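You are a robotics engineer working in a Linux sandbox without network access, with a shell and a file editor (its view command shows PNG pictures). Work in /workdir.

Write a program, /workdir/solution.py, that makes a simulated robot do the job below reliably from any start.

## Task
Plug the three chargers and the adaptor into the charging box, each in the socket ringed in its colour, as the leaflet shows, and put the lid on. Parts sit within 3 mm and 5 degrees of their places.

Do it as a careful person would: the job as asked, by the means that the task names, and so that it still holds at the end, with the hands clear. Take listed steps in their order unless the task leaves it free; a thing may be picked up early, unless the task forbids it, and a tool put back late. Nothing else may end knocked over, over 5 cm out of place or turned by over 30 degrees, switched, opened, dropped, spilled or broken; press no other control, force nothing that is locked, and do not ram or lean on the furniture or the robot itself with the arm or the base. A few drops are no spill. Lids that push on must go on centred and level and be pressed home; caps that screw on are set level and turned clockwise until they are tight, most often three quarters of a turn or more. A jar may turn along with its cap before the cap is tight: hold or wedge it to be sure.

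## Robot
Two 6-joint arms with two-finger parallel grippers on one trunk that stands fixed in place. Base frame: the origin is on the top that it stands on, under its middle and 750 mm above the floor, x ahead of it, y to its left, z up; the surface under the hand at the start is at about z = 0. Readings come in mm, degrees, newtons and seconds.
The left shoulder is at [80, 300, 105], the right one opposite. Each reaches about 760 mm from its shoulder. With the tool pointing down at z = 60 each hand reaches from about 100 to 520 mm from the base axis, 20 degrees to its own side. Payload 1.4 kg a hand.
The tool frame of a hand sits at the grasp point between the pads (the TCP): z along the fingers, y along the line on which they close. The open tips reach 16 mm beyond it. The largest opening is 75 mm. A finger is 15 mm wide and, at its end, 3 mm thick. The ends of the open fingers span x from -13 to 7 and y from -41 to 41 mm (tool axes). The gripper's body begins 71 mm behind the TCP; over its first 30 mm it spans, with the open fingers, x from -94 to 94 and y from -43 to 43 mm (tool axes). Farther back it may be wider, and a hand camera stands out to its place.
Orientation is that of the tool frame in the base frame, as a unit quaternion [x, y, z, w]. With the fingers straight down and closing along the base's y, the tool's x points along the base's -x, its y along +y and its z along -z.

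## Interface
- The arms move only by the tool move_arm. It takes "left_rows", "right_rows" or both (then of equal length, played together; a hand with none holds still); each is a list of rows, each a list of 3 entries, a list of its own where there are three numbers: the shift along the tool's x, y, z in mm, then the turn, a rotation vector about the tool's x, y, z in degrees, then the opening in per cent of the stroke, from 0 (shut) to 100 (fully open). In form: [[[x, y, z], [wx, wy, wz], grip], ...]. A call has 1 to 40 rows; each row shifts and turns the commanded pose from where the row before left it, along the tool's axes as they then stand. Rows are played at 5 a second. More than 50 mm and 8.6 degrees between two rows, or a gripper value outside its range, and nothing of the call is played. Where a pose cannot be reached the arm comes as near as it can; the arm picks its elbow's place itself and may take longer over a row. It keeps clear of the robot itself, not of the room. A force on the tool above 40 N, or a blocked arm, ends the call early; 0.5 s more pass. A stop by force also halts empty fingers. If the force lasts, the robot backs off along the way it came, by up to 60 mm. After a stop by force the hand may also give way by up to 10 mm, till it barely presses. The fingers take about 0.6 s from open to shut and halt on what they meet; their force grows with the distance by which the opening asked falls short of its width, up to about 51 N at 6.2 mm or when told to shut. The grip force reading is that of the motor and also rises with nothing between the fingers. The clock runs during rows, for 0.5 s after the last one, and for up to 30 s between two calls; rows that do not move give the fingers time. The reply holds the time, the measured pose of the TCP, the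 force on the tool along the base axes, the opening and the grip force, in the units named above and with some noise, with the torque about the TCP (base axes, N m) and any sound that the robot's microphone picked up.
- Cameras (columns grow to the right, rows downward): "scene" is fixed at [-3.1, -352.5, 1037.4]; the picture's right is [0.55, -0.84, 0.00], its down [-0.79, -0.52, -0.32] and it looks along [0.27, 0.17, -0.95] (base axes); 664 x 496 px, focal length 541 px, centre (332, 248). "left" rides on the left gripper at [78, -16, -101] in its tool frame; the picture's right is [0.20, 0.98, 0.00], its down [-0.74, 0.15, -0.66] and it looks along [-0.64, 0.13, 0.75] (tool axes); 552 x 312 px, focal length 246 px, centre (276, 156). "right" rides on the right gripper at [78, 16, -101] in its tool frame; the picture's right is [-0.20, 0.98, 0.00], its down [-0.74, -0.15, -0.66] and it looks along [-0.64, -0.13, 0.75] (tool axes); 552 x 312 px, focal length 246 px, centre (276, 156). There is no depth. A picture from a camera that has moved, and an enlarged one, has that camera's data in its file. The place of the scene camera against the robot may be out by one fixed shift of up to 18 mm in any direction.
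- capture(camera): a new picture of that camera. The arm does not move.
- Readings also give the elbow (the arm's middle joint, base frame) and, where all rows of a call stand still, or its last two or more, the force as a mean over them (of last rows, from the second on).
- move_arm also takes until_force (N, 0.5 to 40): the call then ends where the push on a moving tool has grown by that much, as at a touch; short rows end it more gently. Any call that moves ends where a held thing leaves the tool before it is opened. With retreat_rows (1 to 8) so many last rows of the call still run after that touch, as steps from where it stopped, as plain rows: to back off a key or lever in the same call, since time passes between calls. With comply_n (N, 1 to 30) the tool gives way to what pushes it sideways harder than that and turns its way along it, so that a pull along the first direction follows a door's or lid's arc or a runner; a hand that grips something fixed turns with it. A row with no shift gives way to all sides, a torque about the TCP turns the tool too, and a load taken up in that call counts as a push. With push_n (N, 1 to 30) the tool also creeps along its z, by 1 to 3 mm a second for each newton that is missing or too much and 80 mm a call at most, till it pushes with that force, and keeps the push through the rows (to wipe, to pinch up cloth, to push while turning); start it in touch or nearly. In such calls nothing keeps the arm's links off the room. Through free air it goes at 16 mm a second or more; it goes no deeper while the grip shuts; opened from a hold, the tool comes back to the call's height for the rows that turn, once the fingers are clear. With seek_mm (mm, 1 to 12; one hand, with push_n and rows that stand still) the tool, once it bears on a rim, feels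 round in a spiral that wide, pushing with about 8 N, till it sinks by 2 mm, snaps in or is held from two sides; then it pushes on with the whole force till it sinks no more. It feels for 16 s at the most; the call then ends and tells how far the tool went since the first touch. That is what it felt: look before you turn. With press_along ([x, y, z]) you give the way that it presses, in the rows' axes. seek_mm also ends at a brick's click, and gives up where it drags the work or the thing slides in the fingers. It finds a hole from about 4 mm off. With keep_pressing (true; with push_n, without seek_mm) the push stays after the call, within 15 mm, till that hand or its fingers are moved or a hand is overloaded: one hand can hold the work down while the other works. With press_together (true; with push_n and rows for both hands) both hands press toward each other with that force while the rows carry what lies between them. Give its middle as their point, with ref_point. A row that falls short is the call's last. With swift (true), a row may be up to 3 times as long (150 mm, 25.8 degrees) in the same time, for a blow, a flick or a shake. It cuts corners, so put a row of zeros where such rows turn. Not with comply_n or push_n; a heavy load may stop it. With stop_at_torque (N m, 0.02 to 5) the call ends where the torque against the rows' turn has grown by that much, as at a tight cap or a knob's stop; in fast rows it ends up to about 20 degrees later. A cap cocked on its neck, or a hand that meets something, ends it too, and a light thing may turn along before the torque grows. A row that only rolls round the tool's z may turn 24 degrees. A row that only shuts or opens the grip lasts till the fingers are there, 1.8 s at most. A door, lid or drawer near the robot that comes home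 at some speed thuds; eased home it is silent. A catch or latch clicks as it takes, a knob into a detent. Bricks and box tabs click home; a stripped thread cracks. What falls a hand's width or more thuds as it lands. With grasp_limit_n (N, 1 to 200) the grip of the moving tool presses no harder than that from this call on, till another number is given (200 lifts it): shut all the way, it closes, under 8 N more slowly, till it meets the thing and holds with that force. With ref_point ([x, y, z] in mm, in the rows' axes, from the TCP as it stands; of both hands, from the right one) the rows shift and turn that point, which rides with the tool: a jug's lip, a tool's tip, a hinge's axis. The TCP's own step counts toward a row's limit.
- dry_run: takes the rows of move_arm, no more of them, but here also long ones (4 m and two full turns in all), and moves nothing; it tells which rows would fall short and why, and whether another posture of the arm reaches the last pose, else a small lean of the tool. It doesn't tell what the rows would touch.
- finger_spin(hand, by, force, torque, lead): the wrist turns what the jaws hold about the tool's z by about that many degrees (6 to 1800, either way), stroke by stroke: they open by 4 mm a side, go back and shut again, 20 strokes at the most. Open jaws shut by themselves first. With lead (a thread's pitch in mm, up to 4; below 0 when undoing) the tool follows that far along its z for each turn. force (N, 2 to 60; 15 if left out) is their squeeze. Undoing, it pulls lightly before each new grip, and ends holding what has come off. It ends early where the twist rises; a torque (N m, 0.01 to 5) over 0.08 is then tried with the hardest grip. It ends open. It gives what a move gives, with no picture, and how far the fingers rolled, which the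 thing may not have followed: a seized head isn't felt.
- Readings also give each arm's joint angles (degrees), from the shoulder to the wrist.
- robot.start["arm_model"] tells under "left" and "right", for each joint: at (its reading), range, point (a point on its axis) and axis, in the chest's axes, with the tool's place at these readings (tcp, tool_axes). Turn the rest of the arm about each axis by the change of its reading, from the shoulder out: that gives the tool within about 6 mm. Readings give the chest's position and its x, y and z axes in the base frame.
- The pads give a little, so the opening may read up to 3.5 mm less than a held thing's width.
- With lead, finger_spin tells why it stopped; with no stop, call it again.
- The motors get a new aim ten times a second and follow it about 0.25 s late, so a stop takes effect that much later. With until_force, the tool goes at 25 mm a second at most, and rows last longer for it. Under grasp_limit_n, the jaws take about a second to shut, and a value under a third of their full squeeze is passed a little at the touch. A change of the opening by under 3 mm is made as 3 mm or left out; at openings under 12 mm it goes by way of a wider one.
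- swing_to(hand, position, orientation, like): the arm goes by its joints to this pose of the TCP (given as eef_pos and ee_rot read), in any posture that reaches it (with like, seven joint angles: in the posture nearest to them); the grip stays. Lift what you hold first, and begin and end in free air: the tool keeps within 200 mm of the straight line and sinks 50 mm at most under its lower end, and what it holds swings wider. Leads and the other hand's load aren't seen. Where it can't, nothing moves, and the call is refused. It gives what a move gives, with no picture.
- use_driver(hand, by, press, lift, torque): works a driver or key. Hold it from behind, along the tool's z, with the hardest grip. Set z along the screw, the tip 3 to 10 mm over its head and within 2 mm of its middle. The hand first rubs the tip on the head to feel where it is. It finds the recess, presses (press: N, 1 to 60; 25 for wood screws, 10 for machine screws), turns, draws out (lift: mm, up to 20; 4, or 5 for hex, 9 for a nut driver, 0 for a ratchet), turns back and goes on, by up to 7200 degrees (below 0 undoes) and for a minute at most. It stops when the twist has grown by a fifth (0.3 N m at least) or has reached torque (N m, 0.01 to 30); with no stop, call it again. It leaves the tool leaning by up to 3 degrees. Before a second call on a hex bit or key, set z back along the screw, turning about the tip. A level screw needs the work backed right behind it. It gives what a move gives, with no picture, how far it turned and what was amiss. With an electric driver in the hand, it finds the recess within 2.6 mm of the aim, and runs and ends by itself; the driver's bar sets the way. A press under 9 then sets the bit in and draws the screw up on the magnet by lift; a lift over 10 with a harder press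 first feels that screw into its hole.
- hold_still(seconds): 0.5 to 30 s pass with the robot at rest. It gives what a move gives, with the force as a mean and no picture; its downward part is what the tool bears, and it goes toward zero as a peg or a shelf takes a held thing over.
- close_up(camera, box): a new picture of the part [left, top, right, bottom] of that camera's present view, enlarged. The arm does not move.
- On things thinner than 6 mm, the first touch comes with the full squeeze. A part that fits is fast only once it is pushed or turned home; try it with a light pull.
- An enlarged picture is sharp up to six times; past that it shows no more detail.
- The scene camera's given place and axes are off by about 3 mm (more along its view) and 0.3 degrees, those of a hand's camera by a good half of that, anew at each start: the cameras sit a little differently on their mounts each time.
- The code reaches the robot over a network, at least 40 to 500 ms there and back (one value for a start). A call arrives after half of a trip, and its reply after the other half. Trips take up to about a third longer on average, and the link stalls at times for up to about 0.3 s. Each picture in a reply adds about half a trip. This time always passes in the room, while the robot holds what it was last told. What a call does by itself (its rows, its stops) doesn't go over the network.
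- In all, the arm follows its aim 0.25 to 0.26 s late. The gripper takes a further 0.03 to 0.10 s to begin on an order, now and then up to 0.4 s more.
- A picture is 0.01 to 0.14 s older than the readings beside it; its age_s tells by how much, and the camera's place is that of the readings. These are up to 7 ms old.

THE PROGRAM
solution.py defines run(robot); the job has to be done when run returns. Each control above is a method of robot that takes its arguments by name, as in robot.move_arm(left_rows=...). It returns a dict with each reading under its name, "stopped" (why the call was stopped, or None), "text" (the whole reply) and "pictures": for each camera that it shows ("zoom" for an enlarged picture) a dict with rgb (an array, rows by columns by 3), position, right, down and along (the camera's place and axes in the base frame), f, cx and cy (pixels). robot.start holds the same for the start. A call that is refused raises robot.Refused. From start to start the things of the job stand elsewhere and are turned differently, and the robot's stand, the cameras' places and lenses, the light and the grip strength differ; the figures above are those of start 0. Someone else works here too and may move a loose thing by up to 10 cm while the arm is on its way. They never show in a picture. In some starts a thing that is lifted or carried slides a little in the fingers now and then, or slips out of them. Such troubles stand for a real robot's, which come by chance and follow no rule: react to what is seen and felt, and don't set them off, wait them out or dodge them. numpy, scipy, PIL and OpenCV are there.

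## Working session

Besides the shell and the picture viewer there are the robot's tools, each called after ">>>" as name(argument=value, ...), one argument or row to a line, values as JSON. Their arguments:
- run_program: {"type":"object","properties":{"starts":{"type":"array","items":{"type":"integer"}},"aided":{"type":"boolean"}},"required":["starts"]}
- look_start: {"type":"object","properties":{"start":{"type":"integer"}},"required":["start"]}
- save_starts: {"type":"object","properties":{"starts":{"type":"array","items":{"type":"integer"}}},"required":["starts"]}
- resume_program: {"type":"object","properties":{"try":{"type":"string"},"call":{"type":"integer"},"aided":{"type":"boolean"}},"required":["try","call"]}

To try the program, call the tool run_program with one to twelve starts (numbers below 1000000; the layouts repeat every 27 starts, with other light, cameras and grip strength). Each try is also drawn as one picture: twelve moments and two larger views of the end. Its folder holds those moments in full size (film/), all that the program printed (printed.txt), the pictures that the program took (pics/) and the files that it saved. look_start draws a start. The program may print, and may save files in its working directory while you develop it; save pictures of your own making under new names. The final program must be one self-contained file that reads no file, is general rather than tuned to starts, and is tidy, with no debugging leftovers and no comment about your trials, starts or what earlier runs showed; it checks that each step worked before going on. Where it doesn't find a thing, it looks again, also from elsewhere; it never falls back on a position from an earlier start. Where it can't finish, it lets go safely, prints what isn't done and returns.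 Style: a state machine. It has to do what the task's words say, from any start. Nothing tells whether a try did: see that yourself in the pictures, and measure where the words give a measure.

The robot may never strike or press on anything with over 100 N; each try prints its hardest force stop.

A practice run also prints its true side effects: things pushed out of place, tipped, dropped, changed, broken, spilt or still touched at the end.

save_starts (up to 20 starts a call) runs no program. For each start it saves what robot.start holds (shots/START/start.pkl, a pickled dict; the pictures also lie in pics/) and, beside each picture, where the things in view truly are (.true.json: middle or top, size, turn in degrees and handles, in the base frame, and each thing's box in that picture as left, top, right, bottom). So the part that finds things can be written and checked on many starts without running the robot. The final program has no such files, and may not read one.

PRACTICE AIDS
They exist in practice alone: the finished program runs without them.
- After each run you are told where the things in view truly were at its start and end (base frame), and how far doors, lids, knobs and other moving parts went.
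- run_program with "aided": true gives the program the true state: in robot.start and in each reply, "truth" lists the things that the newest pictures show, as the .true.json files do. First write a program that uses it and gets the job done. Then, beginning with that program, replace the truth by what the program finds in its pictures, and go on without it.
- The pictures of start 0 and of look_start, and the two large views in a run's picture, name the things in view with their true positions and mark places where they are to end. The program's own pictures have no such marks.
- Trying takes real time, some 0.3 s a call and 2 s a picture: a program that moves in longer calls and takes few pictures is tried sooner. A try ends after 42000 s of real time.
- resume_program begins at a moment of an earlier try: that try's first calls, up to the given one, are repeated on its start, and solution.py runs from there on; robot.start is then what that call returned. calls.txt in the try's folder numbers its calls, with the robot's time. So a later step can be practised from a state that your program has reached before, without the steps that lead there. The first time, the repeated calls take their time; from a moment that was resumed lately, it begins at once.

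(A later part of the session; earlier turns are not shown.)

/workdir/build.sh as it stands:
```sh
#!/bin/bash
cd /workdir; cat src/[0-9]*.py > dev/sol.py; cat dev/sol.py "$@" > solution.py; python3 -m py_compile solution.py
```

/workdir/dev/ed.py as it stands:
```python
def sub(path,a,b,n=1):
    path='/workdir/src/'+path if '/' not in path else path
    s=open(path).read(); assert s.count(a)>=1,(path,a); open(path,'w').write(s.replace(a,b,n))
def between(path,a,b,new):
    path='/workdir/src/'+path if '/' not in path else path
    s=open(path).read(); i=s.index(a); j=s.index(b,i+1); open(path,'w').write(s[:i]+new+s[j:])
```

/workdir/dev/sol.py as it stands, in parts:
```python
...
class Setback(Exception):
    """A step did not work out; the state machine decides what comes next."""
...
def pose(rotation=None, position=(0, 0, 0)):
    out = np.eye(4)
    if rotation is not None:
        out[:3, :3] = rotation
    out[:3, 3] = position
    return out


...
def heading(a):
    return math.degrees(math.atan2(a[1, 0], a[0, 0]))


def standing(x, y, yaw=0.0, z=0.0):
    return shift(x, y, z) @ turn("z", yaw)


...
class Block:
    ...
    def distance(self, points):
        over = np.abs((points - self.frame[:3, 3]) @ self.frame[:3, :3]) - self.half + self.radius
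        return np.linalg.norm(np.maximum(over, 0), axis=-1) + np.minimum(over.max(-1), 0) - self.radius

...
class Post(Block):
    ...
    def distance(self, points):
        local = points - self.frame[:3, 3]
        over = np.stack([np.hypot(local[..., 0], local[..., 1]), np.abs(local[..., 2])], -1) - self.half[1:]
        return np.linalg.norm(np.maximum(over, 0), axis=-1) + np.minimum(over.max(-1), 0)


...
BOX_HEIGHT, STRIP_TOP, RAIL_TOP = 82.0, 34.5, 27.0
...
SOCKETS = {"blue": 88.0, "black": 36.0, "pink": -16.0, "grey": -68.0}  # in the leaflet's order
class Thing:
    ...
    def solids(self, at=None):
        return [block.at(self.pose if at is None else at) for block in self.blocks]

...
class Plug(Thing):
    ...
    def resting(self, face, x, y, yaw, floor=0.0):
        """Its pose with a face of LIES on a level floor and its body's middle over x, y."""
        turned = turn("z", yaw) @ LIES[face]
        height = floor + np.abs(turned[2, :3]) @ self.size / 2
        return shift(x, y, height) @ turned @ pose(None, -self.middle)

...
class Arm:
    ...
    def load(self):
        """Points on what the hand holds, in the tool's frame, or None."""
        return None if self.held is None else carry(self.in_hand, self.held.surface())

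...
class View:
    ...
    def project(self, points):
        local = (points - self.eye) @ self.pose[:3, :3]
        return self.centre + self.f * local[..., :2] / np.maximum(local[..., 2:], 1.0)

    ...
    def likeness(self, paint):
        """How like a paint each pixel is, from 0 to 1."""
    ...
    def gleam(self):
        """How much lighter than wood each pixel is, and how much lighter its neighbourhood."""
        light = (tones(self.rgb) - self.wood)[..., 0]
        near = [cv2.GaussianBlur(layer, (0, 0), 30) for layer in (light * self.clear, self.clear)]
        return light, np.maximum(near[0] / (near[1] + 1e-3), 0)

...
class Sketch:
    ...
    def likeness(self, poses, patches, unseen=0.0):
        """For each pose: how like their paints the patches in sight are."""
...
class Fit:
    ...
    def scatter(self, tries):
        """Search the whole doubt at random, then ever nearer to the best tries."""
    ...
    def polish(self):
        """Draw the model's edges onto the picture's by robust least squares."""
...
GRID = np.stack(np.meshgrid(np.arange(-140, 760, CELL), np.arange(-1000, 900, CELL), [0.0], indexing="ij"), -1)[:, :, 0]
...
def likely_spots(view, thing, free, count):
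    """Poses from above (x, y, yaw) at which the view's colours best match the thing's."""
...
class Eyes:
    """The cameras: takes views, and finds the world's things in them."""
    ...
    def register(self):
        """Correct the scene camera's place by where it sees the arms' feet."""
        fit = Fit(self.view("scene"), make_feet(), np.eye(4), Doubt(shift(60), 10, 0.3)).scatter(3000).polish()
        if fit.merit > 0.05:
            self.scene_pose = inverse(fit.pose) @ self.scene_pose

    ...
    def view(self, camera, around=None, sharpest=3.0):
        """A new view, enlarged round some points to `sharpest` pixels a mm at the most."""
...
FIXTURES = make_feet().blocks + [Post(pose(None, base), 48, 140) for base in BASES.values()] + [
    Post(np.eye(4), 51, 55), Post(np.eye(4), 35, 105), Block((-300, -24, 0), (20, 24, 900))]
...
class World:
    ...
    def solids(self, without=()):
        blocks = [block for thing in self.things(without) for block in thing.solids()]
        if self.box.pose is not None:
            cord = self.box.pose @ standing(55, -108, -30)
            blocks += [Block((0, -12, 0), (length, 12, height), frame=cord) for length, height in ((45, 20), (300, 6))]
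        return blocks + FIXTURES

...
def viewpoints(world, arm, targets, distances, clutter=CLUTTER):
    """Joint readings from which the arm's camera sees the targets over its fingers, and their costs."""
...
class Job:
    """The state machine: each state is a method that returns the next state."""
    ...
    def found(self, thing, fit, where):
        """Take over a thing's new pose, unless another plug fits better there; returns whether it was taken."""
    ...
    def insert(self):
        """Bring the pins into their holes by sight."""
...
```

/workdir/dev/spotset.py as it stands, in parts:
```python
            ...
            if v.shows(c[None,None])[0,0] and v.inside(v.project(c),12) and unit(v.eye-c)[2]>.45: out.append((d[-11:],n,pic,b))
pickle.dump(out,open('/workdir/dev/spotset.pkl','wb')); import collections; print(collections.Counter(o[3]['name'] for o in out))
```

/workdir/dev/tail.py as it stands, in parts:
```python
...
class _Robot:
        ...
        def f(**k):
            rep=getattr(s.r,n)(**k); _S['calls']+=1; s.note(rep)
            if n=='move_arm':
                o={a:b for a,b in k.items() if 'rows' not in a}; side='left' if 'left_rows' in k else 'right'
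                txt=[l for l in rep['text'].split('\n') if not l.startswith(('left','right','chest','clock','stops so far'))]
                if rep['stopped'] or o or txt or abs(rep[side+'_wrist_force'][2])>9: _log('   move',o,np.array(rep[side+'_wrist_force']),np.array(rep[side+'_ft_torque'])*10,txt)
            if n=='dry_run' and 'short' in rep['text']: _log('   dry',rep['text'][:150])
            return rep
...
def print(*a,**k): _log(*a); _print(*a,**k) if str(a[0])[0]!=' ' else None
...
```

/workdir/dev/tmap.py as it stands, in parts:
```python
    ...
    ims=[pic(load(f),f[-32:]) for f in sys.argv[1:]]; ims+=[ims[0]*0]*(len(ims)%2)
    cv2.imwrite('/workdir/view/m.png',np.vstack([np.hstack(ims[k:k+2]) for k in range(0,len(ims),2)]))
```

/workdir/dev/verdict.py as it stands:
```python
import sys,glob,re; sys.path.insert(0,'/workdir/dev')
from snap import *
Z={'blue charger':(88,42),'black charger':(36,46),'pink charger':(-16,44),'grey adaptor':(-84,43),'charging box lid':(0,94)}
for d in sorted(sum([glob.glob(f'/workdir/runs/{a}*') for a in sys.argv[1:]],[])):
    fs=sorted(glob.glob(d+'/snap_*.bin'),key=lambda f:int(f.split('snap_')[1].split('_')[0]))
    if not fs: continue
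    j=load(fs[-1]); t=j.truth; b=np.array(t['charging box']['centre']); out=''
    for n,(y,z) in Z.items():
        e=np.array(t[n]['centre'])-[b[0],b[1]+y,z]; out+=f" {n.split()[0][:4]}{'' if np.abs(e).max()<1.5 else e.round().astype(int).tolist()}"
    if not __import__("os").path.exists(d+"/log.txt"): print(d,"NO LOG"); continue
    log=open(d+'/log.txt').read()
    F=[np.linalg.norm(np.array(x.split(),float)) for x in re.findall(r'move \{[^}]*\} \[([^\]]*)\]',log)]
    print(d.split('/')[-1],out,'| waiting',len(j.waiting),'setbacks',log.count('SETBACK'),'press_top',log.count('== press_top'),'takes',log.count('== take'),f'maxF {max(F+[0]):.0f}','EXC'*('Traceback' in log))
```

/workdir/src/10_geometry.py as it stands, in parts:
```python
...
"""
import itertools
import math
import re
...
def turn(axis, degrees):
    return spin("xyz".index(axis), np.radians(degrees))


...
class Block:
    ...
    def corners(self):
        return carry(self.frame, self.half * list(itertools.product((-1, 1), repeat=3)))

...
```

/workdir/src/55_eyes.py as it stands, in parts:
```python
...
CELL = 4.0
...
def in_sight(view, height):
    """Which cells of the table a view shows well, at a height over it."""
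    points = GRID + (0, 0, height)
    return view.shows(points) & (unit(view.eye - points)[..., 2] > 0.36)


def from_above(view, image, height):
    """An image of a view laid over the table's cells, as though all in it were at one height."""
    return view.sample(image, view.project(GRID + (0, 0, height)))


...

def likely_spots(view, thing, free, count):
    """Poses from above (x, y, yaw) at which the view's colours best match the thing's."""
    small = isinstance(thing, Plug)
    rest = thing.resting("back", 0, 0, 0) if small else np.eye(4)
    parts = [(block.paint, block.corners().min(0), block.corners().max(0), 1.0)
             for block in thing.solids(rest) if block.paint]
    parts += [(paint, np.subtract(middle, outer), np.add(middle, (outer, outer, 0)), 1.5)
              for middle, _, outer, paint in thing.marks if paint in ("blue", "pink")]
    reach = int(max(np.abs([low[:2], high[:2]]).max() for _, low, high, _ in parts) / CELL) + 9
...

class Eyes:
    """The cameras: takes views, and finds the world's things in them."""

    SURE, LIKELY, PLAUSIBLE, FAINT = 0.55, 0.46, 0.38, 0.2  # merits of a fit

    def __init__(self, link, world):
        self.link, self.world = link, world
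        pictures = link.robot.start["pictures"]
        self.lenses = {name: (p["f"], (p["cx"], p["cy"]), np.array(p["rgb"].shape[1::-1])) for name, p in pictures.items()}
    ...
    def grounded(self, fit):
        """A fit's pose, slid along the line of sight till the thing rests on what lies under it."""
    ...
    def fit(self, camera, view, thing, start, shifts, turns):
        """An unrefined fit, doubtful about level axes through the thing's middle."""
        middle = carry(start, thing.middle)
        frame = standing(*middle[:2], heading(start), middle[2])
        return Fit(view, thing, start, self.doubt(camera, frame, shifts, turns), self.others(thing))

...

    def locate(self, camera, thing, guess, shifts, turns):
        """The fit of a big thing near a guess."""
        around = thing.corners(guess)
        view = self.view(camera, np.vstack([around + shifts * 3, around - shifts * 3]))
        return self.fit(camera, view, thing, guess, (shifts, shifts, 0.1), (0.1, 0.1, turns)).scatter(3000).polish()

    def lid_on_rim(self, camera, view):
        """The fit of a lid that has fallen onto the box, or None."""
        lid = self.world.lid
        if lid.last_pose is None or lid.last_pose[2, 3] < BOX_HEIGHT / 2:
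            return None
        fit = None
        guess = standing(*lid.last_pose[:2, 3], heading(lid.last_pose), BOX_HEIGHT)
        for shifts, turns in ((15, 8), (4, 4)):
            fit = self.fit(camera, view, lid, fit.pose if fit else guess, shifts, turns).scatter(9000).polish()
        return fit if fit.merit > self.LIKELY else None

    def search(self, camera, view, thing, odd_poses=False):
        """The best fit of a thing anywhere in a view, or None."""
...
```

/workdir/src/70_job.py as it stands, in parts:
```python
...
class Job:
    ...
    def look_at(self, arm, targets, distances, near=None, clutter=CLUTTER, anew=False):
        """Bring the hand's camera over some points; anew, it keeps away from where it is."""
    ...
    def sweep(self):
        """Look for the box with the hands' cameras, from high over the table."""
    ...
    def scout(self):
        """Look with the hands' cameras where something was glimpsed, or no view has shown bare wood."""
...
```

```bash
cd /workdir && cat dev/truth.py; cat > dev/bigbench.py <<'E'
import sys,json,pickle,time,glob,os; sys.path.insert(0,'/workdir/dev')
import sol; from sol import *
np.set_printoptions(precision=1,suppress=True,linewidth=170)
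N={'box':'charging box','holder':'charger holder','lid':'charging box lid'}
class FR:
    class Refused(Exception): pass
    def __init__(s,st): s.start=st
    def capture(s,camera): return {'pictures':{camera:s.start['pictures'][camera]}}
    def close_up(s,camera,box):
        p=s.start['pictures'][camera]; l,t,r,b=box; W=p['rgb'].shape[1]; k=W/(r-l)
        im=cv2.resize(p['rgb'][t:b,l:r],None,fx=k,fy=k,interpolation=cv2.INTER_CUBIC)
        return {'pictures':{'zoom':dict(rgb=im,f=p['f']*k,cx=(p['cx']-l)*k,cy=(p['cy']-t)*k)}}
def truth(s):
    T={}
    for c in ('left','right','scene'):
        d=json.load(open(f'/workdir/shots/{s}/pics/000_{c}.true.json'))
        for t in (d if isinstance(d,list) else d['things']): T[t['name']]=dict(t,cam=c)
    return T
def job(s):
    j=Job(FR(pickle.load(open(f'/workdir/shots/{s}/start.pkl','rb')))); j.eyes.register(); return j
STARTS=sorted(int(os.path.basename(d)) for d in glob.glob('/workdir/shots/*'))
def free_of(j):
    free=j.world.table.within.copy()
    for b in FIXTURES[:-1]: free&=b.distance(GRID+(0,0,20))>5
    return free
if __name__=='__main__':
  for s in STARTS:
    j=job(s); T=truth(s); v=j.eyes.view('scene'); out=f'{s} eye {v.eye.round()}'
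    for name in ('box',):
        t=T.get(N[name]); th=getattr(j.world,name)
        if t is None or t['cam']!='scene': out+=f' {name} unseen'; continue
        sp=likely_spots(v,th,free_of(j),15); c=np.array(t['centre'][:2])
        r=next((k for k,p in enumerate(sp) if np.linalg.norm(p[:2]-c)<30),99)
        out+=f' {name} {c} rank {r} '+(f'{np.array(sp[r][:2])-c} yaw {sp[r][2]}' if r<99 else '')
    print(out,flush=True)
E
time python3 dev/bigbench.py > /tmp/bb.txt; grep -c "rank 0" /tmp/bb.txt; wc -l /tmp/bb.txt;  grep -v "rank 0" /tmp/bb.txt; grep "rank 0" /tmp/bb.txt | grep -v "yaw 0$"
```

```text
import json,numpy as np
from sol import *
NAMES={'blue':'blue charger','black':'black charger','pink':'pink charger','grey':'grey adaptor'}
def index_truth(lst,th=None):
    th={} if th is None else th
    for t in lst:
        n=t['name']
        if n=='leaflet': n='leaflet0' if ('leaflet0' not in th or t['centre'][1]<=th['leaflet0']['centre'][1]) else 'leaflet1'
        th[n]=t
    return th
def load_truth(s):
    th={}
    for c in ['scene','left','right']: index_truth(json.load(open(f'/workdir/shots/{s}/pics/000_{c}.true.json'))['things'],th)
    if 'leaflet0' in th and th['leaflet0']['centre'][1]>th['charging box']['centre'][1]+300: del th['leaflet0']
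    return th
def plug_truth(p,t):
    return pose(None,t['centre'])@turn('z',t['yaw'])@turn('x',t['tilt'])@shift(-p.middle[0],0,-(p.size[2]-19)/2)
def set_world(w,th):
    for thing,n,d in ((w.box,'charging box',90),(w.holder,'charger holder',90),(w.lid,'charging box lid',0)):
        if n in th: thing.pose=standing(*th[n]['centre'][:2],th[n]['yaw']+d)
    for p in w.plugs:
        if NAMES[p.name] in th: p.pose=plug_truth(p,th[NAMES[p.name]])
68
120 /tmp/bb.txt
2 eye [-400.  416.  851.] box [ 220. -320.] rank 3 [0. 0.] yaw 0
6 eye [ -84. -141.  987.] box [270.  80.] rank 1 [-2.  0.] yaw 0
7 eye [  43. -118. 1013.] box [270.  80.] rank 1 [-2.  0.] yaw 0
9 eye [-470.  674. 1004.] box [ 270. -320.] rank 11 [ 2. -4.] yaw 0
11 eye [-106. -189. 1397.] box [ 270. -120.] rank 1 [2. 0.] yaw 0
13 eye [-278.  514.  723.] box [ 270. -320.] rank 99 
14 eye [-168. -604. 1416.] box [ 270. -320.] rank 14 [2. 0.] yaw 0
16 eye [ -46.   34. 1148.] box [ 220. -320.] rank 14 [8. 4.] yaw 5
18 eye [-201. -355. 1511.] box [ 270. -320.] rank 99 
19 eye [   5. -190. 1069.] box [ 270. -120.] rank 1 [2. 0.] yaw 0
24 eye [-145.  336. 1390.] box [270.  80.] rank 3 [2. 0.] yaw 0
25 eye [  37.   51. 1026.] box [220.  30.] rank 1 [ 0. -2.] yaw 0
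26 eye [-270. -397. 1406.] box [ 270. -420.] rank 1 [-2. -4.] yaw 0
28 eye [-55.  88. 988.] box [270. -20.] rank 1 [2. 0.] yaw 0
29 eye [-123.   95. 1143.] box [ 220. -320.] rank 13 [8. 0.] yaw 5
33 eye [   4. -142. 1010.] box [270.  80.] rank 1 [2. 0.] yaw 0
36 eye [-806. 1032. 1038.] box [ 270. -320.] rank 99 
38 eye [-300. -194. 1338.] box [ 270. -120.] rank 1 [2. 0.] yaw 0
110 eye [-257.  557.  762.] box [ 220. -320.] rank 5 [4. 0.] yaw 0
202 eye [-123.  -42.  602.] box [ 270. -320.] rank 9 [2. 0.] yaw 0
203 eye [-125. -609. 1421.] box [ 270. -320.] rank 99 
205 eye [-60. 470. 942.] box [ 220. -320.] rank 1 [ 4. -4.] yaw 0
207 eye [-343. -335. 1472.] box [ 270. -320.] rank 99 
208 eye [-124. -238. 1027.] box [ 270. -120.] rank 1 [-2.  0.] yaw 0
214 eye [ -74.  -50. 1010.] box [220.  30.] rank 1 [0. 2.] yaw 0
215 eye [ -53. -361. 1102.] box [ 270. -420.] rank 13 [ 2. -4.] yaw 0
222 eye [  26.  -12. 1034.] box [270.  80.] rank 1 [2. 0.] yaw 0
225 eye [-97. -30. 617.] box [ 270. -320.] rank 10 [-2.  0.] yaw 0
227 eye [-115. -180. 1023.] box [ 270. -120.] rank 1 [2. 0.] yaw 0
229 eye [-239.  493.  781.] box [ 270. -320.] rank 11 [18.  0.] yaw 0
230 eye [-210.  519.  734.] box [ 270. -320.] rank 11 [26. -4.] yaw 0
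232 eye [-166.  862.  973.] box [ 220. -320.] rank 6 [0. 0.] yaw 355
234 eye [-320. -307. 1468.] box [ 270. -320.] rank 99 
235 eye [-244. -289. 1352.] box [ 270. -120.] rank 2 [2. 0.] yaw 0
240 eye [-112.    3.  602.] box [270.  80.] rank 2 [-2.  0.] yaw 0
241 eye [ -30.  -54. 1018.] box [220.  30.] rank 1 [0. 2.] yaw 0
242 eye [-369. -751.  784.] box [ 270. -420.] rank 5 [6. 0.] yaw 355
249 eye [ -39.  -53. 1017.] box [270.  80.] rank 1 [2. 0.] yaw 0
250 eye [-229. -106. 1306.] box [270.  80.] rank 1 [-2.  0.] yaw 0
252 eye [-115.  -53.  610.] box [ 270. -320.] rank 10 [-2.  0.] yaw 0
254 eye [ -55. -260. 1024.] box [ 270. -120.] rank 1 [2. 0.] yaw 0
256 eye [-97. -25. 602.] box [ 270. -320.] rank 10 [-2.  0.] yaw 0
257 eye [-85. -47. 614.] box [ 270. -320.] rank 9 [-2.  0.] yaw 0
259 eye [-19. 600. 809.] box [ 220. -320.] rank 2 [ 4. -4.] yaw 0
261 eye [-224. -612. 1445.] box [ 270. -320.] rank 99 
265 eye [-174. -178. 1171.] box [ 270. -320.] rank 1 [-2.  0.] yaw 0
268 eye [ -37.  -25. 1011.] box [220.  30.] rank 1 [0. 2.] yaw 0
269 eye [-385. -827. 1187.] box [ 270. -420.] rank 1 [-2. -4.] yaw 0
272 eye [ -84.  126. 1148.] box [ 220. -320.] rank 9 [8. 0.] yaw 5
274 eye [ -47. -126. 1016.] box [270.  80.] rank 2 [-2.  0.] yaw 0
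276 eye [ -52. -152.  987.] box [270.  80.] rank 1 [2. 0.] yaw 0
277 eye [ -92. -112.  963.] box [270.  80.] rank 1 [-2.  0.] yaw 0
real	3m36.536s
user	3m33.283s
sys	0m1.413s
```

```bash
cd /workdir && cat > dev/bigset.py <<'E'
from bigbench import *
D={}
for s in STARTS:
    j=job(s); D[s]=j.eyes.scene_pose
pickle.dump(D,open('/workdir/dev/scene_poses.pkl','wb'))
E
cd dev && time python3 bigset.py && cd .. && python3 - <<'E'
import sys; sys.path.insert(0,'/workdir/dev')
from ed import *
sub('/workdir/dev/bigbench.py',"j.eyes.register(); return j","j.eyes.scene_pose=POSES[s] if s in POSES else (j.eyes.register() or j.eyes.scene_pose); return j")
sub('/workdir/dev/bigbench.py',"def job(s):","POSES=pickle.load(open('/workdir/dev/scene_poses.pkl','rb'))\ndef job(s):")
E
cat > /tmp/crops.py <<'E'
import sys; sys.path.insert(0,'/workdir/dev')
from bigbench import *
ims=[]
for s in map(int,sys.argv[1:]):
    j=job(s); v=j.eyes.view('scene'); c=np.array(truth(s)['charging box']['centre']); p=v.project(c[None])[0]
    im=cv2.getRectSubPix(v.rgb.clip(0,255).astype(np.uint8)[:,:,::-1].copy(),(150,150),tuple(map(float,p))); im=cv2.resize(im,(260,260),interpolation=cv2.INTER_CUBIC); cv2.putText(im,str(s),(4,16),0,.6,(0,0,255),2); ims.append(im)
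ims+=[np.zeros_like(ims[0])]*(-len(ims)%6)
cv2.imwrite('/workdir/view/m.png',np.vstack([np.hstack(ims[k:k+6]) for k in range(0,len(ims),6)]))
E
python3 /tmp/crops.py 2 9 13 14 16 18 24 29 36 110 202 203 207 215 225 229 230 232 234 242 252 259 261 272
```

```text
real	0m21.483s
user	0m20.435s
sys	0m1.182s
```

View /workdir/view/m.png

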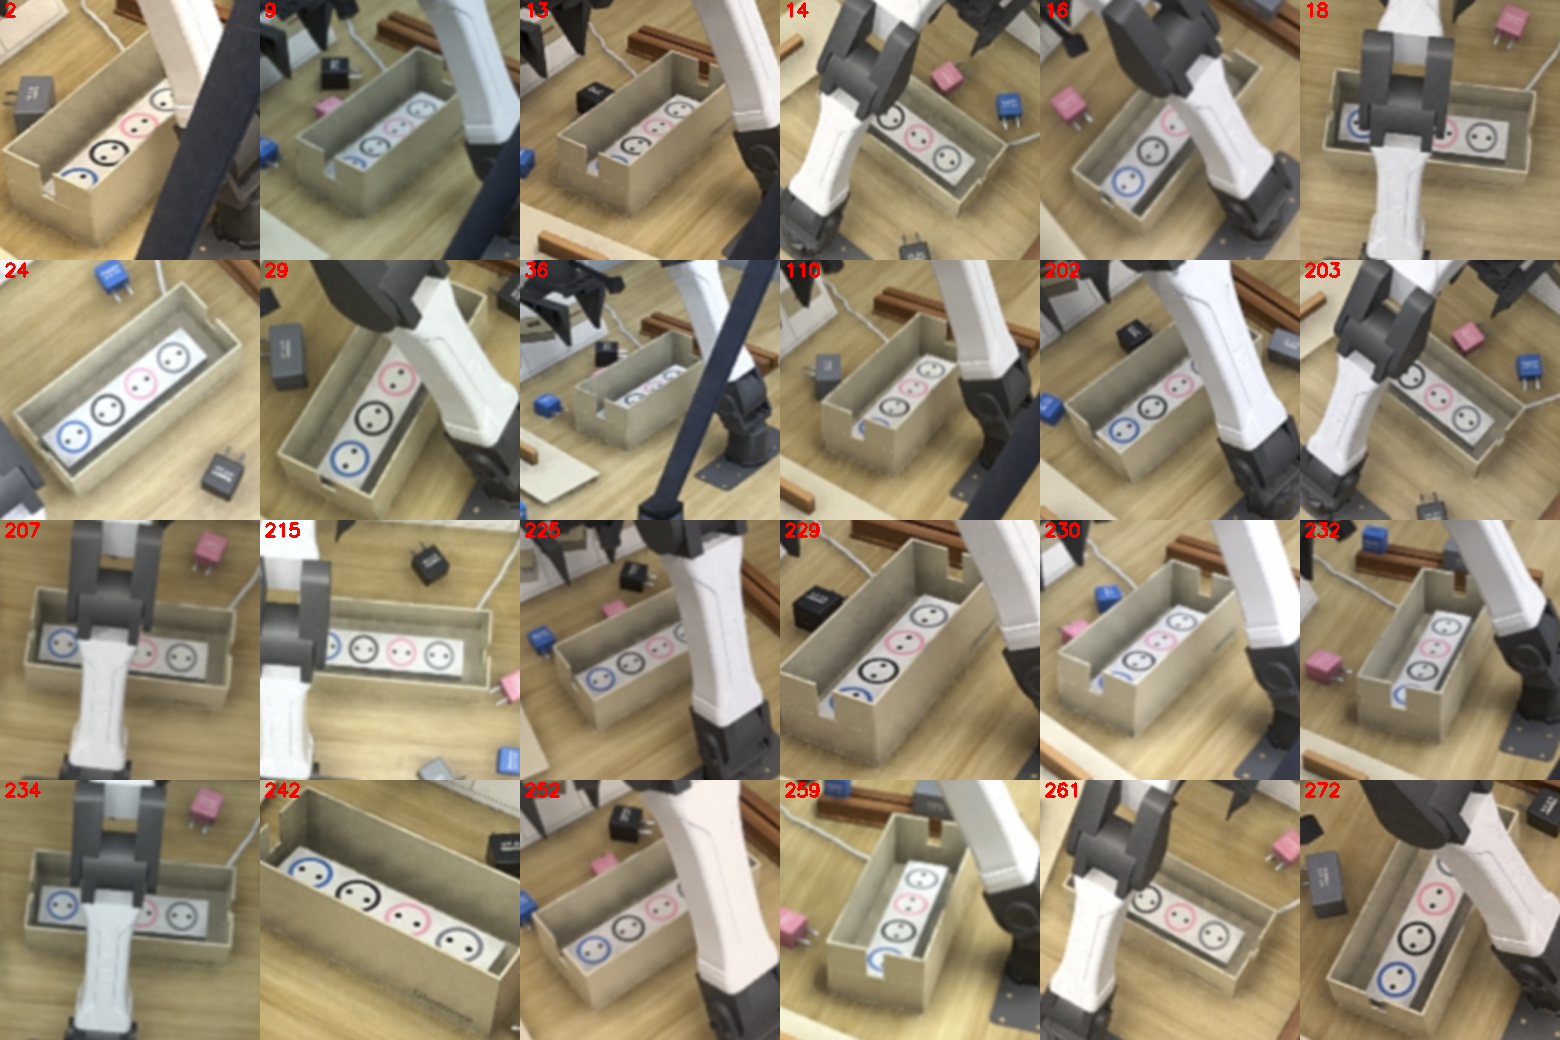

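```bash
cd /workdir && python3 - <<'E'
import sys; sys.path.insert(0,'/workdir/dev')
from ed import *
between('55_eyes.py','def likely_spots(','class Eyes:','''def stencils(thing, cells):
    """For each paint and height: weights that ask for it where a thing has it, and against it close by."""
    def stencil(wanted, unwanted):
        return wanted / wanted.sum() - unwanted / unwanted.sum()

    small, out = isinstance(thing, Plug), collections.defaultdict(float)
    for block in thing.solids(thing.resting("back", 0, 0, 0) if small else np.eye(4)):
        if block.paint:
            low, high = block.corners().min(0), block.corners().max(0)
            beyond = np.maximum(low[:2] - cells, cells - high[:2]).max(-1)
            out[block.paint, high[2] * (0.7 if small else 1)] += stencil(beyond <= 0, np.abs(beyond - (25 if small else 10)) < 6)
    for (*middle, height), inner, outer, paint in thing.marks:
        if paint:
            radius = np.linalg.norm(cells - middle, axis=-1)
            ring = stencil((radius > inner - 0.5) & (radius < outer + 0.5), radius < inner - 3)
            out["white", height] -= WR * ring
            if paint in ("blue", "pink"):
                out[paint, height] += CR * ring
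    return out
WR,CR=0.7,1.0

def likely_spots(view, thing, free, count):
    """Poses from above (x, y, yaw) at which the view's colours best match the thing's."""
    small = isinstance(thing, Plug)
    reach = int((thing.size.max() / 2 if small else 145) / CELL) + 9
    cells = np.moveaxis(np.mgrid[-reach:reach + 1, -reach:reach + 1], 0, -1) * CELL
    yaws = range(0, 180, 45) if small else range(0, 360 if thing.marks else 180, 5)
    dull, wooden = 1, np.maximum(view.likeness("wood"), view.likeness("brown"))
    if view.fingers and thing.name in ("black", "grey"):  # the lamp's gleam on the wood has their hue
        light, around = view.gleam()
        dull = np.clip((0.2 - light + around) / 0.5, 0, 1)
        wooden = np.maximum(wooden, np.clip(3 * (light - 0.05), 0, 0.6))
    layers = {(paint, height): np.where(in_sight(view, height), from_above(view, dull * view.likeness(paint), height), np.float32(0.05))
              for paint, height in stencils(thing, cells)}
    matches = np.array([sum(cv2.filter2D(layers[key], -1, stencil)
                            for key, stencil in stencils(thing, cells @ turn("z", yaw)[:2, :2]).items()) for yaw in yaws])
    best = np.where(free, matches.max(0), 0)
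    if small:
        rim = np.abs(np.linalg.norm(cells, axis=-1) - thing.size.max() / 2 - 27) < 7
        wooden = in_sight(view, 0) * from_above(view, wooden, 0)
        best *= np.minimum(0.3 + 1.5 * cv2.filter2D(wooden, -1, rim / rim.sum()), 1)
    peaks = np.argwhere((best == ndimage.maximum_filter(best, 11)) & (best > 0.12))
    peaks = sorted(map(tuple, peaks), key=lambda cell: -best[cell])[:count]
    return [(*GRID[cell][:2], yaws[matches[(slice(None),) + cell].argmax()]) for cell in peaks]


''')
sub('10_geometry.py','import itertools\n','import collections\nimport itertools\n')
E
./build.sh dev/tail.py; python3 dev/spotbench.py & 
cat > /tmp/b2.py <<'E'
import sys; sys.path.insert(0,'/workdir/dev')
from bigbench import *
HARD=[2,9,13,14,16,18,24,29,36,110,202,203,207,215,225,229,230,232,234,242,252,259,261,272,6,235,240,274]
for wr,cr in eval(sys.argv[1]):
    sol.WR,sol.CR=wr,cr; out=[]; t0=time.time()
    for s in HARD:
        j=job(s); v=j.eyes.view('scene'); c=np.array(truth(s)['charging box']['centre'][:2])
        sp=likely_spots(v,j.world.box,free_of(j),15)
        r=next((k for k,p in enumerate(sp) if np.linalg.norm(p[:2]-c)<30),99)
        out.append(f'{s}:{r}'+('' if r==99 or (sp[r][2]+5)%360<=10 else f'(y{sp[r][2]})'))
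    print(wr,cr,' '.join(out),f'{time.time()-t0:.0f}s',flush=True)
E
python3 /tmp/b2.py "[(0.7,1.0),(1.5,1.5)]"; wait
```

```text
black 51 first 20 top3 43 top6 47
grey 49 first 27 top3 47 top6 49
pink 47 first 46 top3 46 top6 46
blue 41 first 39 top3 39 top6 39
0.7 1.0 2:0 9:0 13:0 14:0 16:0 18:99 24:0 29:0 36:0(y180) 110:0 202:0 203:1 207:99 215:0 225:0 229:0 230:0 232:0 234:9 242:0 252:0 259:0 261:0 272:0 6:0 235:0 240:0 274:0 48s
1.5 1.5 2:0 9:0 13:0 14:0 16:0 18:99 24:0 29:0 36:0(y180) 110:0 202:0 203:0 207:99 215:0 225:0 229:0 230:0 232:0 234:99 242:0 252:0 259:0 261:1 272:0 6:0 235:0 240:0 274:0 48s
```

```bash
cd /workdir && python3 - <<'E'
import sys; sys.path.insert(0,'/workdir/dev')
from ed import *
sub('55_eyes.py','-= WR * ring','-= ring')
sub('55_eyes.py','+= CR * ring','+= ring')
sub('55_eyes.py','WR,CR=0.7,1.0\n','\n')
between('55_eyes.py','    def locate(','    def lid_on_rim','''    def locate(self, camera, thing, guess, shifts, turns):
        """The fit of a big thing near a guess; a row of rings is tried both ways round."""
        around = thing.corners(guess)
        view = self.view(camera, np.vstack([around + shifts * 3, around - shifts * 3]))
        guesses = [guess] + [guess @ standing(0, SOCKETS["blue"] + SOCKETS["grey"], 180)] * bool(thing.marks)
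        fits = [self.fit(camera, view, thing, guess, (shifts, shifts, 0.1), (0.1, 0.1, turns)) for guess in guesses]
        return max((fit.scatter(3000).polish() for fit in fits), key=lambda fit: fit.merit)

''')
E
./build.sh dev/tail.py; cat > dev/bigbench2.py <<'E'
from bigbench import *
ss=STARTS[int(sys.argv[1])::2] if sys.argv[1] in '01' else list(map(int,sys.argv[1].split(',')))
for s in ss:
    j=job(s); T=truth(s); w=j.world; v=j.eyes.view('scene'); out=f'{s}'
    for name,d in (('box',90),('lid',0),('holder',90)):
        th=getattr(w,name); t=T.get(N[name]); f=j.eyes.search('scene',v,th)
        if f is None: out+=f' | {name} NONE'+('' if t and t['cam']=='scene' else '(hidden)')
        else:
            j.found(th,f,j.eyes.grounded(f))
            if t is None: out+=f' | {name} ??? {f.merit:.2f}'; continue
            e=np.linalg.norm(th.pose[:2,3]-t['centre'][:2]); m=360 if name=='box' else 180; a=(heading(th.pose)-t['yaw']-d+m/2)%m-m/2
            out+=f' | {name} {"WRONG" if e>14 or abs(a)>5 else "ok"} {f.merit:.2f} {e:.0f} {a:.0f}'
        if name=='box' and f is None: break
    print(out,flush=True)
E
cd dev; export OMP_NUM_THREADS=1 OPENBLAS_NUM_THREADS=1; (python3 bigbench2.py 0 > /tmp/b0.txt & python3 bigbench2.py 1 > /tmp/b1.txt; wait); cat /tmp/b0.txt /tmp/b1.txt | sort -n | grep -E "NONE|WRONG|\?\?\?"; cat /tmp/b0.txt /tmp/b1.txt | wc -l
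```

```text
2 | box ok 0.58 1 -0 | lid ok 0.67 1 -0 | holder NONE
8 | box ok 0.71 0 -0 | lid ok 0.74 1 -1 | holder NONE
9 | box ok 0.40 3 0 | lid ok 0.62 3 -0 | holder NONE
11 | box ok 0.67 1 -0 | lid ok 0.75 1 -0 | holder NONE
13 | box ok 0.50 4 -0 | lid ok 0.67 3 -1 | holder NONE
16 | box ok 0.44 1 0 | lid ok 0.57 2 -0 | holder NONE
18 | box NONE
19 | box ok 0.67 0 0 | lid ok 0.75 1 -0 | holder NONE
21 | box ok 0.65 1 0 | lid ok 0.64 1 0 | holder NONE
22 | box ok 0.67 1 -0 | lid ok 0.71 1 0 | holder NONE
24 | box ok 0.60 1 0 | lid NONE | holder ok 0.62 1 0
29 | box ok 0.55 2 -0 | lid ok 0.71 3 -0 | holder NONE
35 | box ok 0.73 0 0 | lid ok 0.77 1 -1 | holder NONE
36 | box NONE
38 | box ok 0.72 1 0 | lid ok 0.75 1 -0 | holder NONE
110 | box ok 0.45 3 0 | lid ok 0.65 3 0 | holder NONE
200 | box ok 0.69 0 -0 | lid ok 0.77 1 -1 | holder NONE
202 | box ok 0.61 2 -0 | lid ok 0.74 1 -0 | holder NONE
205 | box ok 0.59 5 -0 | lid ok 0.69 6 -0 | holder NONE
207 | box NONE
208 | box ok 0.69 0 -0 | lid ok 0.72 0 -0 | holder NONE
210 | box ok 0.66 1 -0 | lid ok 0.66 1 -0 | holder NONE
211 | box ok 0.61 6 -0 | lid ok 0.69 5 1 | holder NONE
218 | box ok 0.64 5 0 | lid ok 0.70 5 0 | holder NONE
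224 | box ok 0.69 1 0 | lid ok 0.71 1 -1 | holder NONE
225 | box ok 0.50 2 -1 | lid ok 0.66 2 -1 | holder NONE
227 | box ok 0.64 0 -0 | lid ok 0.71 1 -0 | holder NONE
229 | box WRONG 0.67 16 0 | lid ok 0.69 13 0 | holder WRONG 0.39 20 -0
230 | box WRONG 0.44 25 -0 | lid WRONG 0.68 22 1 | holder NONE
232 | box ok 0.46 3 0 | lid ok 0.59 2 -1 | holder NONE
234 | box NONE
235 | box ok 0.63 1 0 | lid ok 0.70 2 -0 | holder NONE
237 | box ok 0.67 3 0 | lid ok 0.77 6 0 | holder NONE
238 | box ok 0.59 2 -0 | lid ok 0.68 2 0 | holder NONE
242 | box ok 0.68 4 -0 | lid NONE | holder ok 0.73 6 -0
245 | box ok 0.63 5 -0 | lid ok 0.70 7 -0 | holder NONE
248 | box ok 0.64 1 -0 | lid ok 0.69 1 -1 | holder NONE
251 | box ok 0.70 1 0 | lid ok 0.77 2 -0 | holder NONE
252 | box ok 0.53 2 -0 | lid ok 0.68 1 -1 | holder NONE
254 | box ok 0.68 0 -0 | lid ok 0.75 0 -0 | holder NONE
256 | box ok 0.60 1 -0 | lid ok 0.76 1 -0 | holder NONE
257 | box ok 0.52 1 -0 | lid ok 0.66 0 0 | holder ??? 0.50
259 | box ok 0.44 5 -0 | lid ok 0.69 6 -0 | holder NONE
262 | box ok 0.73 1 0 | lid ok 0.74 1 -1 | holder NONE
264 | box ok 0.62 2 -0 | lid ok 0.69 2 0 | holder NONE
265 | box ok 0.67 1 -0 | lid ok 0.72 1 0 | holder NONE
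269 | box ok 0.72 6 -2 | lid NONE | holder ok 0.70 13 -2
270 | box ok 0.65 0 0 | lid ok 0.75 1 0 | holder NONE
272 | box ok 0.59 2 -0 | lid ok 0.73 3 -0 | holder NONE
278 | box ok 0.68 0 -0 | lid ok 0.70 1 -1 | holder NONE
120
```

```bash
cd /workdir && python3 - <<'E'
import sys; sys.path.insert(0,'/workdir/dev')
from ed import *
between('70_job.py','    def sweep(','    def scout(','''    def sweep(self):
        """Look for the box with the hands' cameras, from high over the table."""
        box, distances = self.world.box, (270, 320, 370)
        for y in range(-450, 451, 150):
            arm, targets = self.arms["left" if y >= 0 else "right"], np.array([(260, y, STRIP_TOP)])
            if len(viewpoints(self.world, arm, targets, distances, BOX_HEIGHT)[0]):
                self.look_at(arm, targets, distances, clutter=BOX_HEIGHT)
                if fit := self.eyes.search(arm.side, self.eyes.view(arm.side), box):
                    self.found(box, fit, self.eyes.grounded(fit))
                    return self.survey
        raise Setback("the box is not to be seen")

''')
E
cat > dev/blind.py <<'E'

_os_=Eyes.search
def _blind(s,camera,view,thing,*a,**k):
    if camera=='scene' and thing.name=='box': return None
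    return _os_(s,camera,view,thing,*a,**k)
Eyes.search=_blind
E
./build.sh dev/tail.py dev/blind.py
```

```text
(no output)
```

>>> run_program(
  starts=[110,230,214],
  aided=true,
)

```text
start 110: the program ran to its end; ended at 955 s after 604 calls; force stops 0; side effects: none; picture: runs/051_start110/film.png
truly, at the start (base frame, mm): pink charger middle [1.0, -572.0, 14.0], turned -163.0 degrees; grey adaptor middle [354.0, -307.0, 20.0], turned -57.0 degrees; charging box lid middle [257.0, -83.0, 18.0], turned -7.0 degrees; leaflet middle [510.0, 291.0, 133.0], turned -90.0 degrees; leaflet middle [544.0, -280.0, 133.0], turned -90.0 degrees; charging box middle [220.0, -320.0, 41.0], turned -90.0 degrees; camera body middle [287.0, 134.0, 18.0], turned -78.0 degrees; camera bracket middle [306.0, 488.0, 9.0], turned -96.0 degrees; battery cover middle [300.0, 50.0, 8.0], turned -105.0 degrees; steel thumb nut middle [175.0, 150.0, 8.0], turned 90.0 degrees; charging box cord middle [493.0, -548.0, 21.0]; charger holder middle [264.0, -553.0, 14.0], turned -90.0 degrees; camera battery middle [180.0, 60.0, 14.0], turned -15.0 degrees; charging box plug middle [637.0, -620.0, 160.0], turned -90.0 degrees
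truly, at the end (base frame, mm): charging box lid middle [220.0, -319.0, 94.0], turned -90.0 degrees; charging box middle [220.0, -320.0, 41.0], turned -90.0 degrees; camera bracket middle [306.0, 488.0, 9.0], turned -96.0 degrees; charger holder middle [264.0, -554.0, 14.0], turned -90.0 degrees; leaflet middle [544.0, -280.0, 133.0], turned -90.0 degrees; steel thumb nut middle [175.0, 150.0, 8.0], turned 90.0 degrees; charging box cord middle [493.0, -548.0, 21.0]; leaflet middle [510.0, 291.0, 133.0], turned -90.0 degrees; camera body middle [287.0, 134.0, 18.0], turned -78.0 degrees; camera battery middle [180.0, 60.0, 14.0], turned -15.0 degrees

start 230: the program ran to its end; ended at 805 s after 584 calls; force stops 0; side effects: none; picture: runs/051_start230/film.png
truly, at the start (base frame, mm): blue charger middle [392.0, -413.0, 13.0], turned 135.0 degrees; pink charger middle [385.0, -309.0, 14.0], turned -105.0 degrees; grey adaptor middle [132.0, -647.0, 25.0], turned 58.0 degrees; charging box lid middle [245.0, -87.0, 18.0], turned -12.0 degrees; leaflet middle [559.0, 290.0, 133.0], turned -90.0 degrees; charging box middle [270.0, -320.0, 41.0], turned -90.0 degrees; leaflet middle [598.0, -290.0, 133.0], turned -90.0 degrees; camera body middle [337.0, 134.0, 18.0], turned -78.0 degrees; camera bracket middle [356.0, 488.0, 9.0], turned -96.0 degrees; steel thumb nut middle [225.0, 150.0, 8.0], turned 90.0 degrees; battery cover middle [350.0, 50.0, 8.0], turned -105.0 degrees; camera battery middle [230.0, 60.0, 14.0], turned -15.0 degrees; charging box cord middle [543.0, -548.0, 21.0]; charger holder middle [259.0, -585.0, 14.0], turned -89.0 degrees; charging box plug middle [687.0, -620.0, 160.0], turned -90.0 degrees
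truly, at the end (base frame, mm): charging box lid middle [270.0, -320.0, 94.0], turned 90.0 degrees; charging box middle [270.0, -320.0, 41.0], turned -90.0 degrees; camera bracket middle [356.0, 488.0, 9.0], turned -96.0 degrees; charger holder middle [259.0, -585.0, 14.0], turned -90.0 degrees; leaflet middle [598.0, -290.0, 133.0], turned -90.0 degrees; charging box cord middle [543.0, -548.0, 21.0]; camera body middle [337.0, 134.0, 18.0], turned -78.0 degrees; leaflet middle [559.0, 290.0, 133.0], turned -90.0 degrees; camera battery middle [230.0, 60.0, 14.0], turned -15.0 degrees

start 214: the program ran to its end; ended at 779 s after 466 calls; force stops 0; side effects: none; picture: runs/051_start214/film.png
truly, at the start (base frame, mm): blue charger middle [125.0, -120.0, 13.0], turned -175.0 degrees; black charger middle [294.0, -309.0, 17.0], turned 51.0 degrees; pink charger middle [316.0, 162.0, 14.0], turned 10.0 degrees; grey adaptor middle [356.0, -1.0, 20.0], turned 56.0 degrees; charging box lid middle [255.0, 279.0, 18.0], turned -1.0 degrees; charging box cord middle [493.0, -198.0, 21.0]; battery cover middle [300.0, 400.0, 8.0], turned -105.0 degrees; charger holder middle [261.0, -197.0, 14.0], turned -87.0 degrees; camera body middle [287.0, 484.0, 18.0], turned -78.0 degrees; leaflet middle [542.0, 90.0, 133.0], turned -89.0 degrees; camera battery middle [180.0, 410.0, 14.0], turned -15.0 degrees; steel thumb nut middle [175.0, 500.0, 8.0], turned 90.0 degrees; charging box middle [220.0, 30.0, 41.0], turned -90.0 degrees; leaflet middle [509.0, 640.0, 133.0], turned -90.0 degrees
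truly, at the end (base frame, mm): charging box lid middle [220.0, 30.0, 94.0], turned -90.0 degrees; camera battery middle [180.0, 410.0, 14.0], turned -15.0 degrees; camera body middle [287.0, 484.0, 18.0], turned -78.0 degrees; battery cover middle [300.0, 400.0, 8.0], turned -105.0 degrees; charger holder middle [261.0, -196.0, 14.0], turned -87.0 degrees; charging box cord middle [494.0, -198.0, 21.0]; leaflet middle [509.0, 640.0, 133.0], turned -90.0 degrees; charging box plug middle [637.0, -270.0, 160.0], turned -90.0 degrees; charging box middle [220.0, 30.0, 41.0], turned -90.0 degrees
```

```bash
cd /workdir; python3 dev/verdict.py 051; for s in 110 230 214; do grep -E "^\[[0-9]+\] (==|!!)|errors" runs/051_start$s/log.txt | head -9 | cut -c1-170; done; ./build.sh dev/tail.py
```

```text
051_start110  blue blac pink grey char | waiting 0 setbacks 0 press_top 1 takes 12 maxF 30 
051_start214  blue blac pink grey char | waiting 0 setbacks 0 press_top 0 takes 11 maxF 32 
051_start230  blue blac pink grey char | waiting 0 setbacks 0 press_top 0 takes 12 maxF 23 
[0] == begin  t=0 real=0
[2] == survey  t=0 real=2
[11] == sweep  t=21 real=15
[16] == survey  t=28 real=26
[59] == scout  t=78 real=97
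[72]    errors [ 2.6 -0.3 -0.3 -3.6  0.5  3.4] [-28.6 -18.9  -0.9] [-0.1 -0.1  0. ] [-1.1  0.1  0.1] res  [8.1 2.6]
[85] == choose  t=127 real=136
[85] == inspect  t=127 real=137
[89] == choose  t=139 real=145
[0] == begin  t=0 real=0
[2] == survey  t=0 real=2
[11] == sweep  t=20 real=15
[20] == survey  t=32 real=32
[98] == scout  t=86 real=149
[111]    errors [ 2.1 -0.5  0.4  0.2  0.2  2.3] [ 5.3 -9.1 -3.4] [ 0.2 -0.3  0. ] [-1.8 -0.9  0.9] res  [1.5 0.4]
[141] == choose  t=168 real=213
[141] == inspect  t=168 real=214
[144] == choose  t=182 real=222
[0] == begin  t=0 real=0
[2] == survey  t=0 real=2
[11] == sweep  t=20 real=18
[22] == survey  t=32 real=34
[35] == choose  t=39 real=54
[35] == inspect  t=39 real=57
[48]    errors [-1.5  0.4  0.9 -0.2  0.9 -1.4] [-1.3 -2.1 -0.8] [-0.2 -0.7 -0. ] [-2.9 -1.4  0.4] res  [1.2 0.3]
[52] == choose  t=91 real=89
[53] == choose  t=91 real=101
```

```bash
cd /workdir && sed -n 1,200p runs/051_start110/log.txt | grep -E "box|cal|errors" | head -24 | cut -c1-190
```

```text
[15]   fit box m0.37 sh0.67 st0.60 li0.76 moved [-1.8 -0.8  6. ] [-0.1  6.1  3.7] err [ -9.8 -40.8   6. ]
[15]   fit box m0.53 sh0.54 st0.77 li0.97 moved [-4.4 50.3  6.2] [-1.7  7.   3.6] err [-12.4  -9.7   6.2]
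[16]   fit box m0.56 sh0.54 st0.77 li0.96 moved [-4.3 -1.8  6.1] [-2.   6.9  3.6] err [-12.3  -9.8   6.1]
[16]   fit box m0.26 sh0.53 st0.72 li0.33 moved [-5.6 -1.8  5.6] [-1.9  6.9  3.6] err [-13.6  10.2   5.6]
[62]   fit box m0.67 sh0.72 st0.83 li0.93 moved [ 7.1  6.4 -1.9] [-0.3  1.6  0.9] err [-5.8 -2.4 -1.9]
[62]    cal [  2. -23.  29.  85.   0. -43.] pre [-11.4  -6.9   1.3] [ 0.3 -1.6 -0.9]
[64]   fit box m0.61 sh0.63 st0.80 li0.97 moved [-3.5 14.3 -0.7] [ 0.7  2.7 -0.1] err [-16.4   5.5  -0.7]
[64]    cal [-20. -30.  41.  81.   0. 114.] pre [ -1.5 -13.    0.5] [-0.7 -2.7  0.1]
[66]   fit box m0.71 sh0.62 st0.91 li0.98 moved [-1.1 -1.8  0.8] [-0.1  1.7  0. ] err [-14.  -10.6   0.8]
[66]    cal [ -9. -19.  28.  84.  -0.  50.] pre [-3.   1.6 -1.1] [ 0.1 -1.7 -0. ]
[68]   fit box m0.72 sh0.82 st0.84 li0.97 moved [ 1.8 -2.2  1. ] [0.3 0.3 0.1] err [-11.1 -11.    1. ]
[68]    cal [-2.  0. 22. 82. -1. -3.] pre [-2.2  2.8 -1.1] [-0.3 -0.3 -0.1]
[70]   fit box m0.68 sh0.63 st0.88 li0.96 moved [ 1.  -0.2  1. ] [-0.5  0.5 -0.2] err [-11.9  -9.    1. ]
[70]    cal [ 19. -27.  33.  84. -19.  76.] pre [-2.3 -0.9 -0.8] [ 0.5 -0.5  0.2]
[72]   fit box m0.70 sh0.61 st0.89 li0.97 moved [ 0.5 -0.6  0.4] [-0.1  0.1 -0.3] err [-12.4  -9.4   0.4]
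[72]    cal [  4. -24.  30.  85. -11.  64.] pre [-1.   0.3 -0.4] [ 0.1 -0.1  0.3]
[72]    errors [ 2.6 -0.3 -0.3 -3.6  0.5  3.4] [-28.6 -18.9  -0.9] [-0.1 -0.1  0. ] [-1.1  0.1  0.1] res  [8.1 2.6]
[163]   fit box m0.68 sh0.57 st0.91 li0.96 moved [3.7 0.1 0.7] [-0.1 -0.2 -0.1] err [-9.2 -8.7  0.7]
[166]   fit box m0.66 sh0.45 st0.94 li0.97 moved [-0.2 -0.   0.3] [-0.1  0.1  0. ] err [-9.3 -8.7  1. ]
[168]   fit box m0.63 sh0.41 st0.93 li0.96 moved [ 0.2 -0.4 -0.3] [ 0.1 -0.1 -0.2] err [-9.2 -9.1  0.7]
[170]   fit box m0.61 sh0.39 st0.93 li0.94 moved [-0.1  0.8  0.1] [0.  0.1 0.2] err [-9.3 -8.3  0.8]
[174]   fit box m0.51 sh0.29 st0.90 li0.86 moved [-0.   0.1 -0.3] [ 0.   0.  -0.2] err [-9.3 -8.2  0.5]
```

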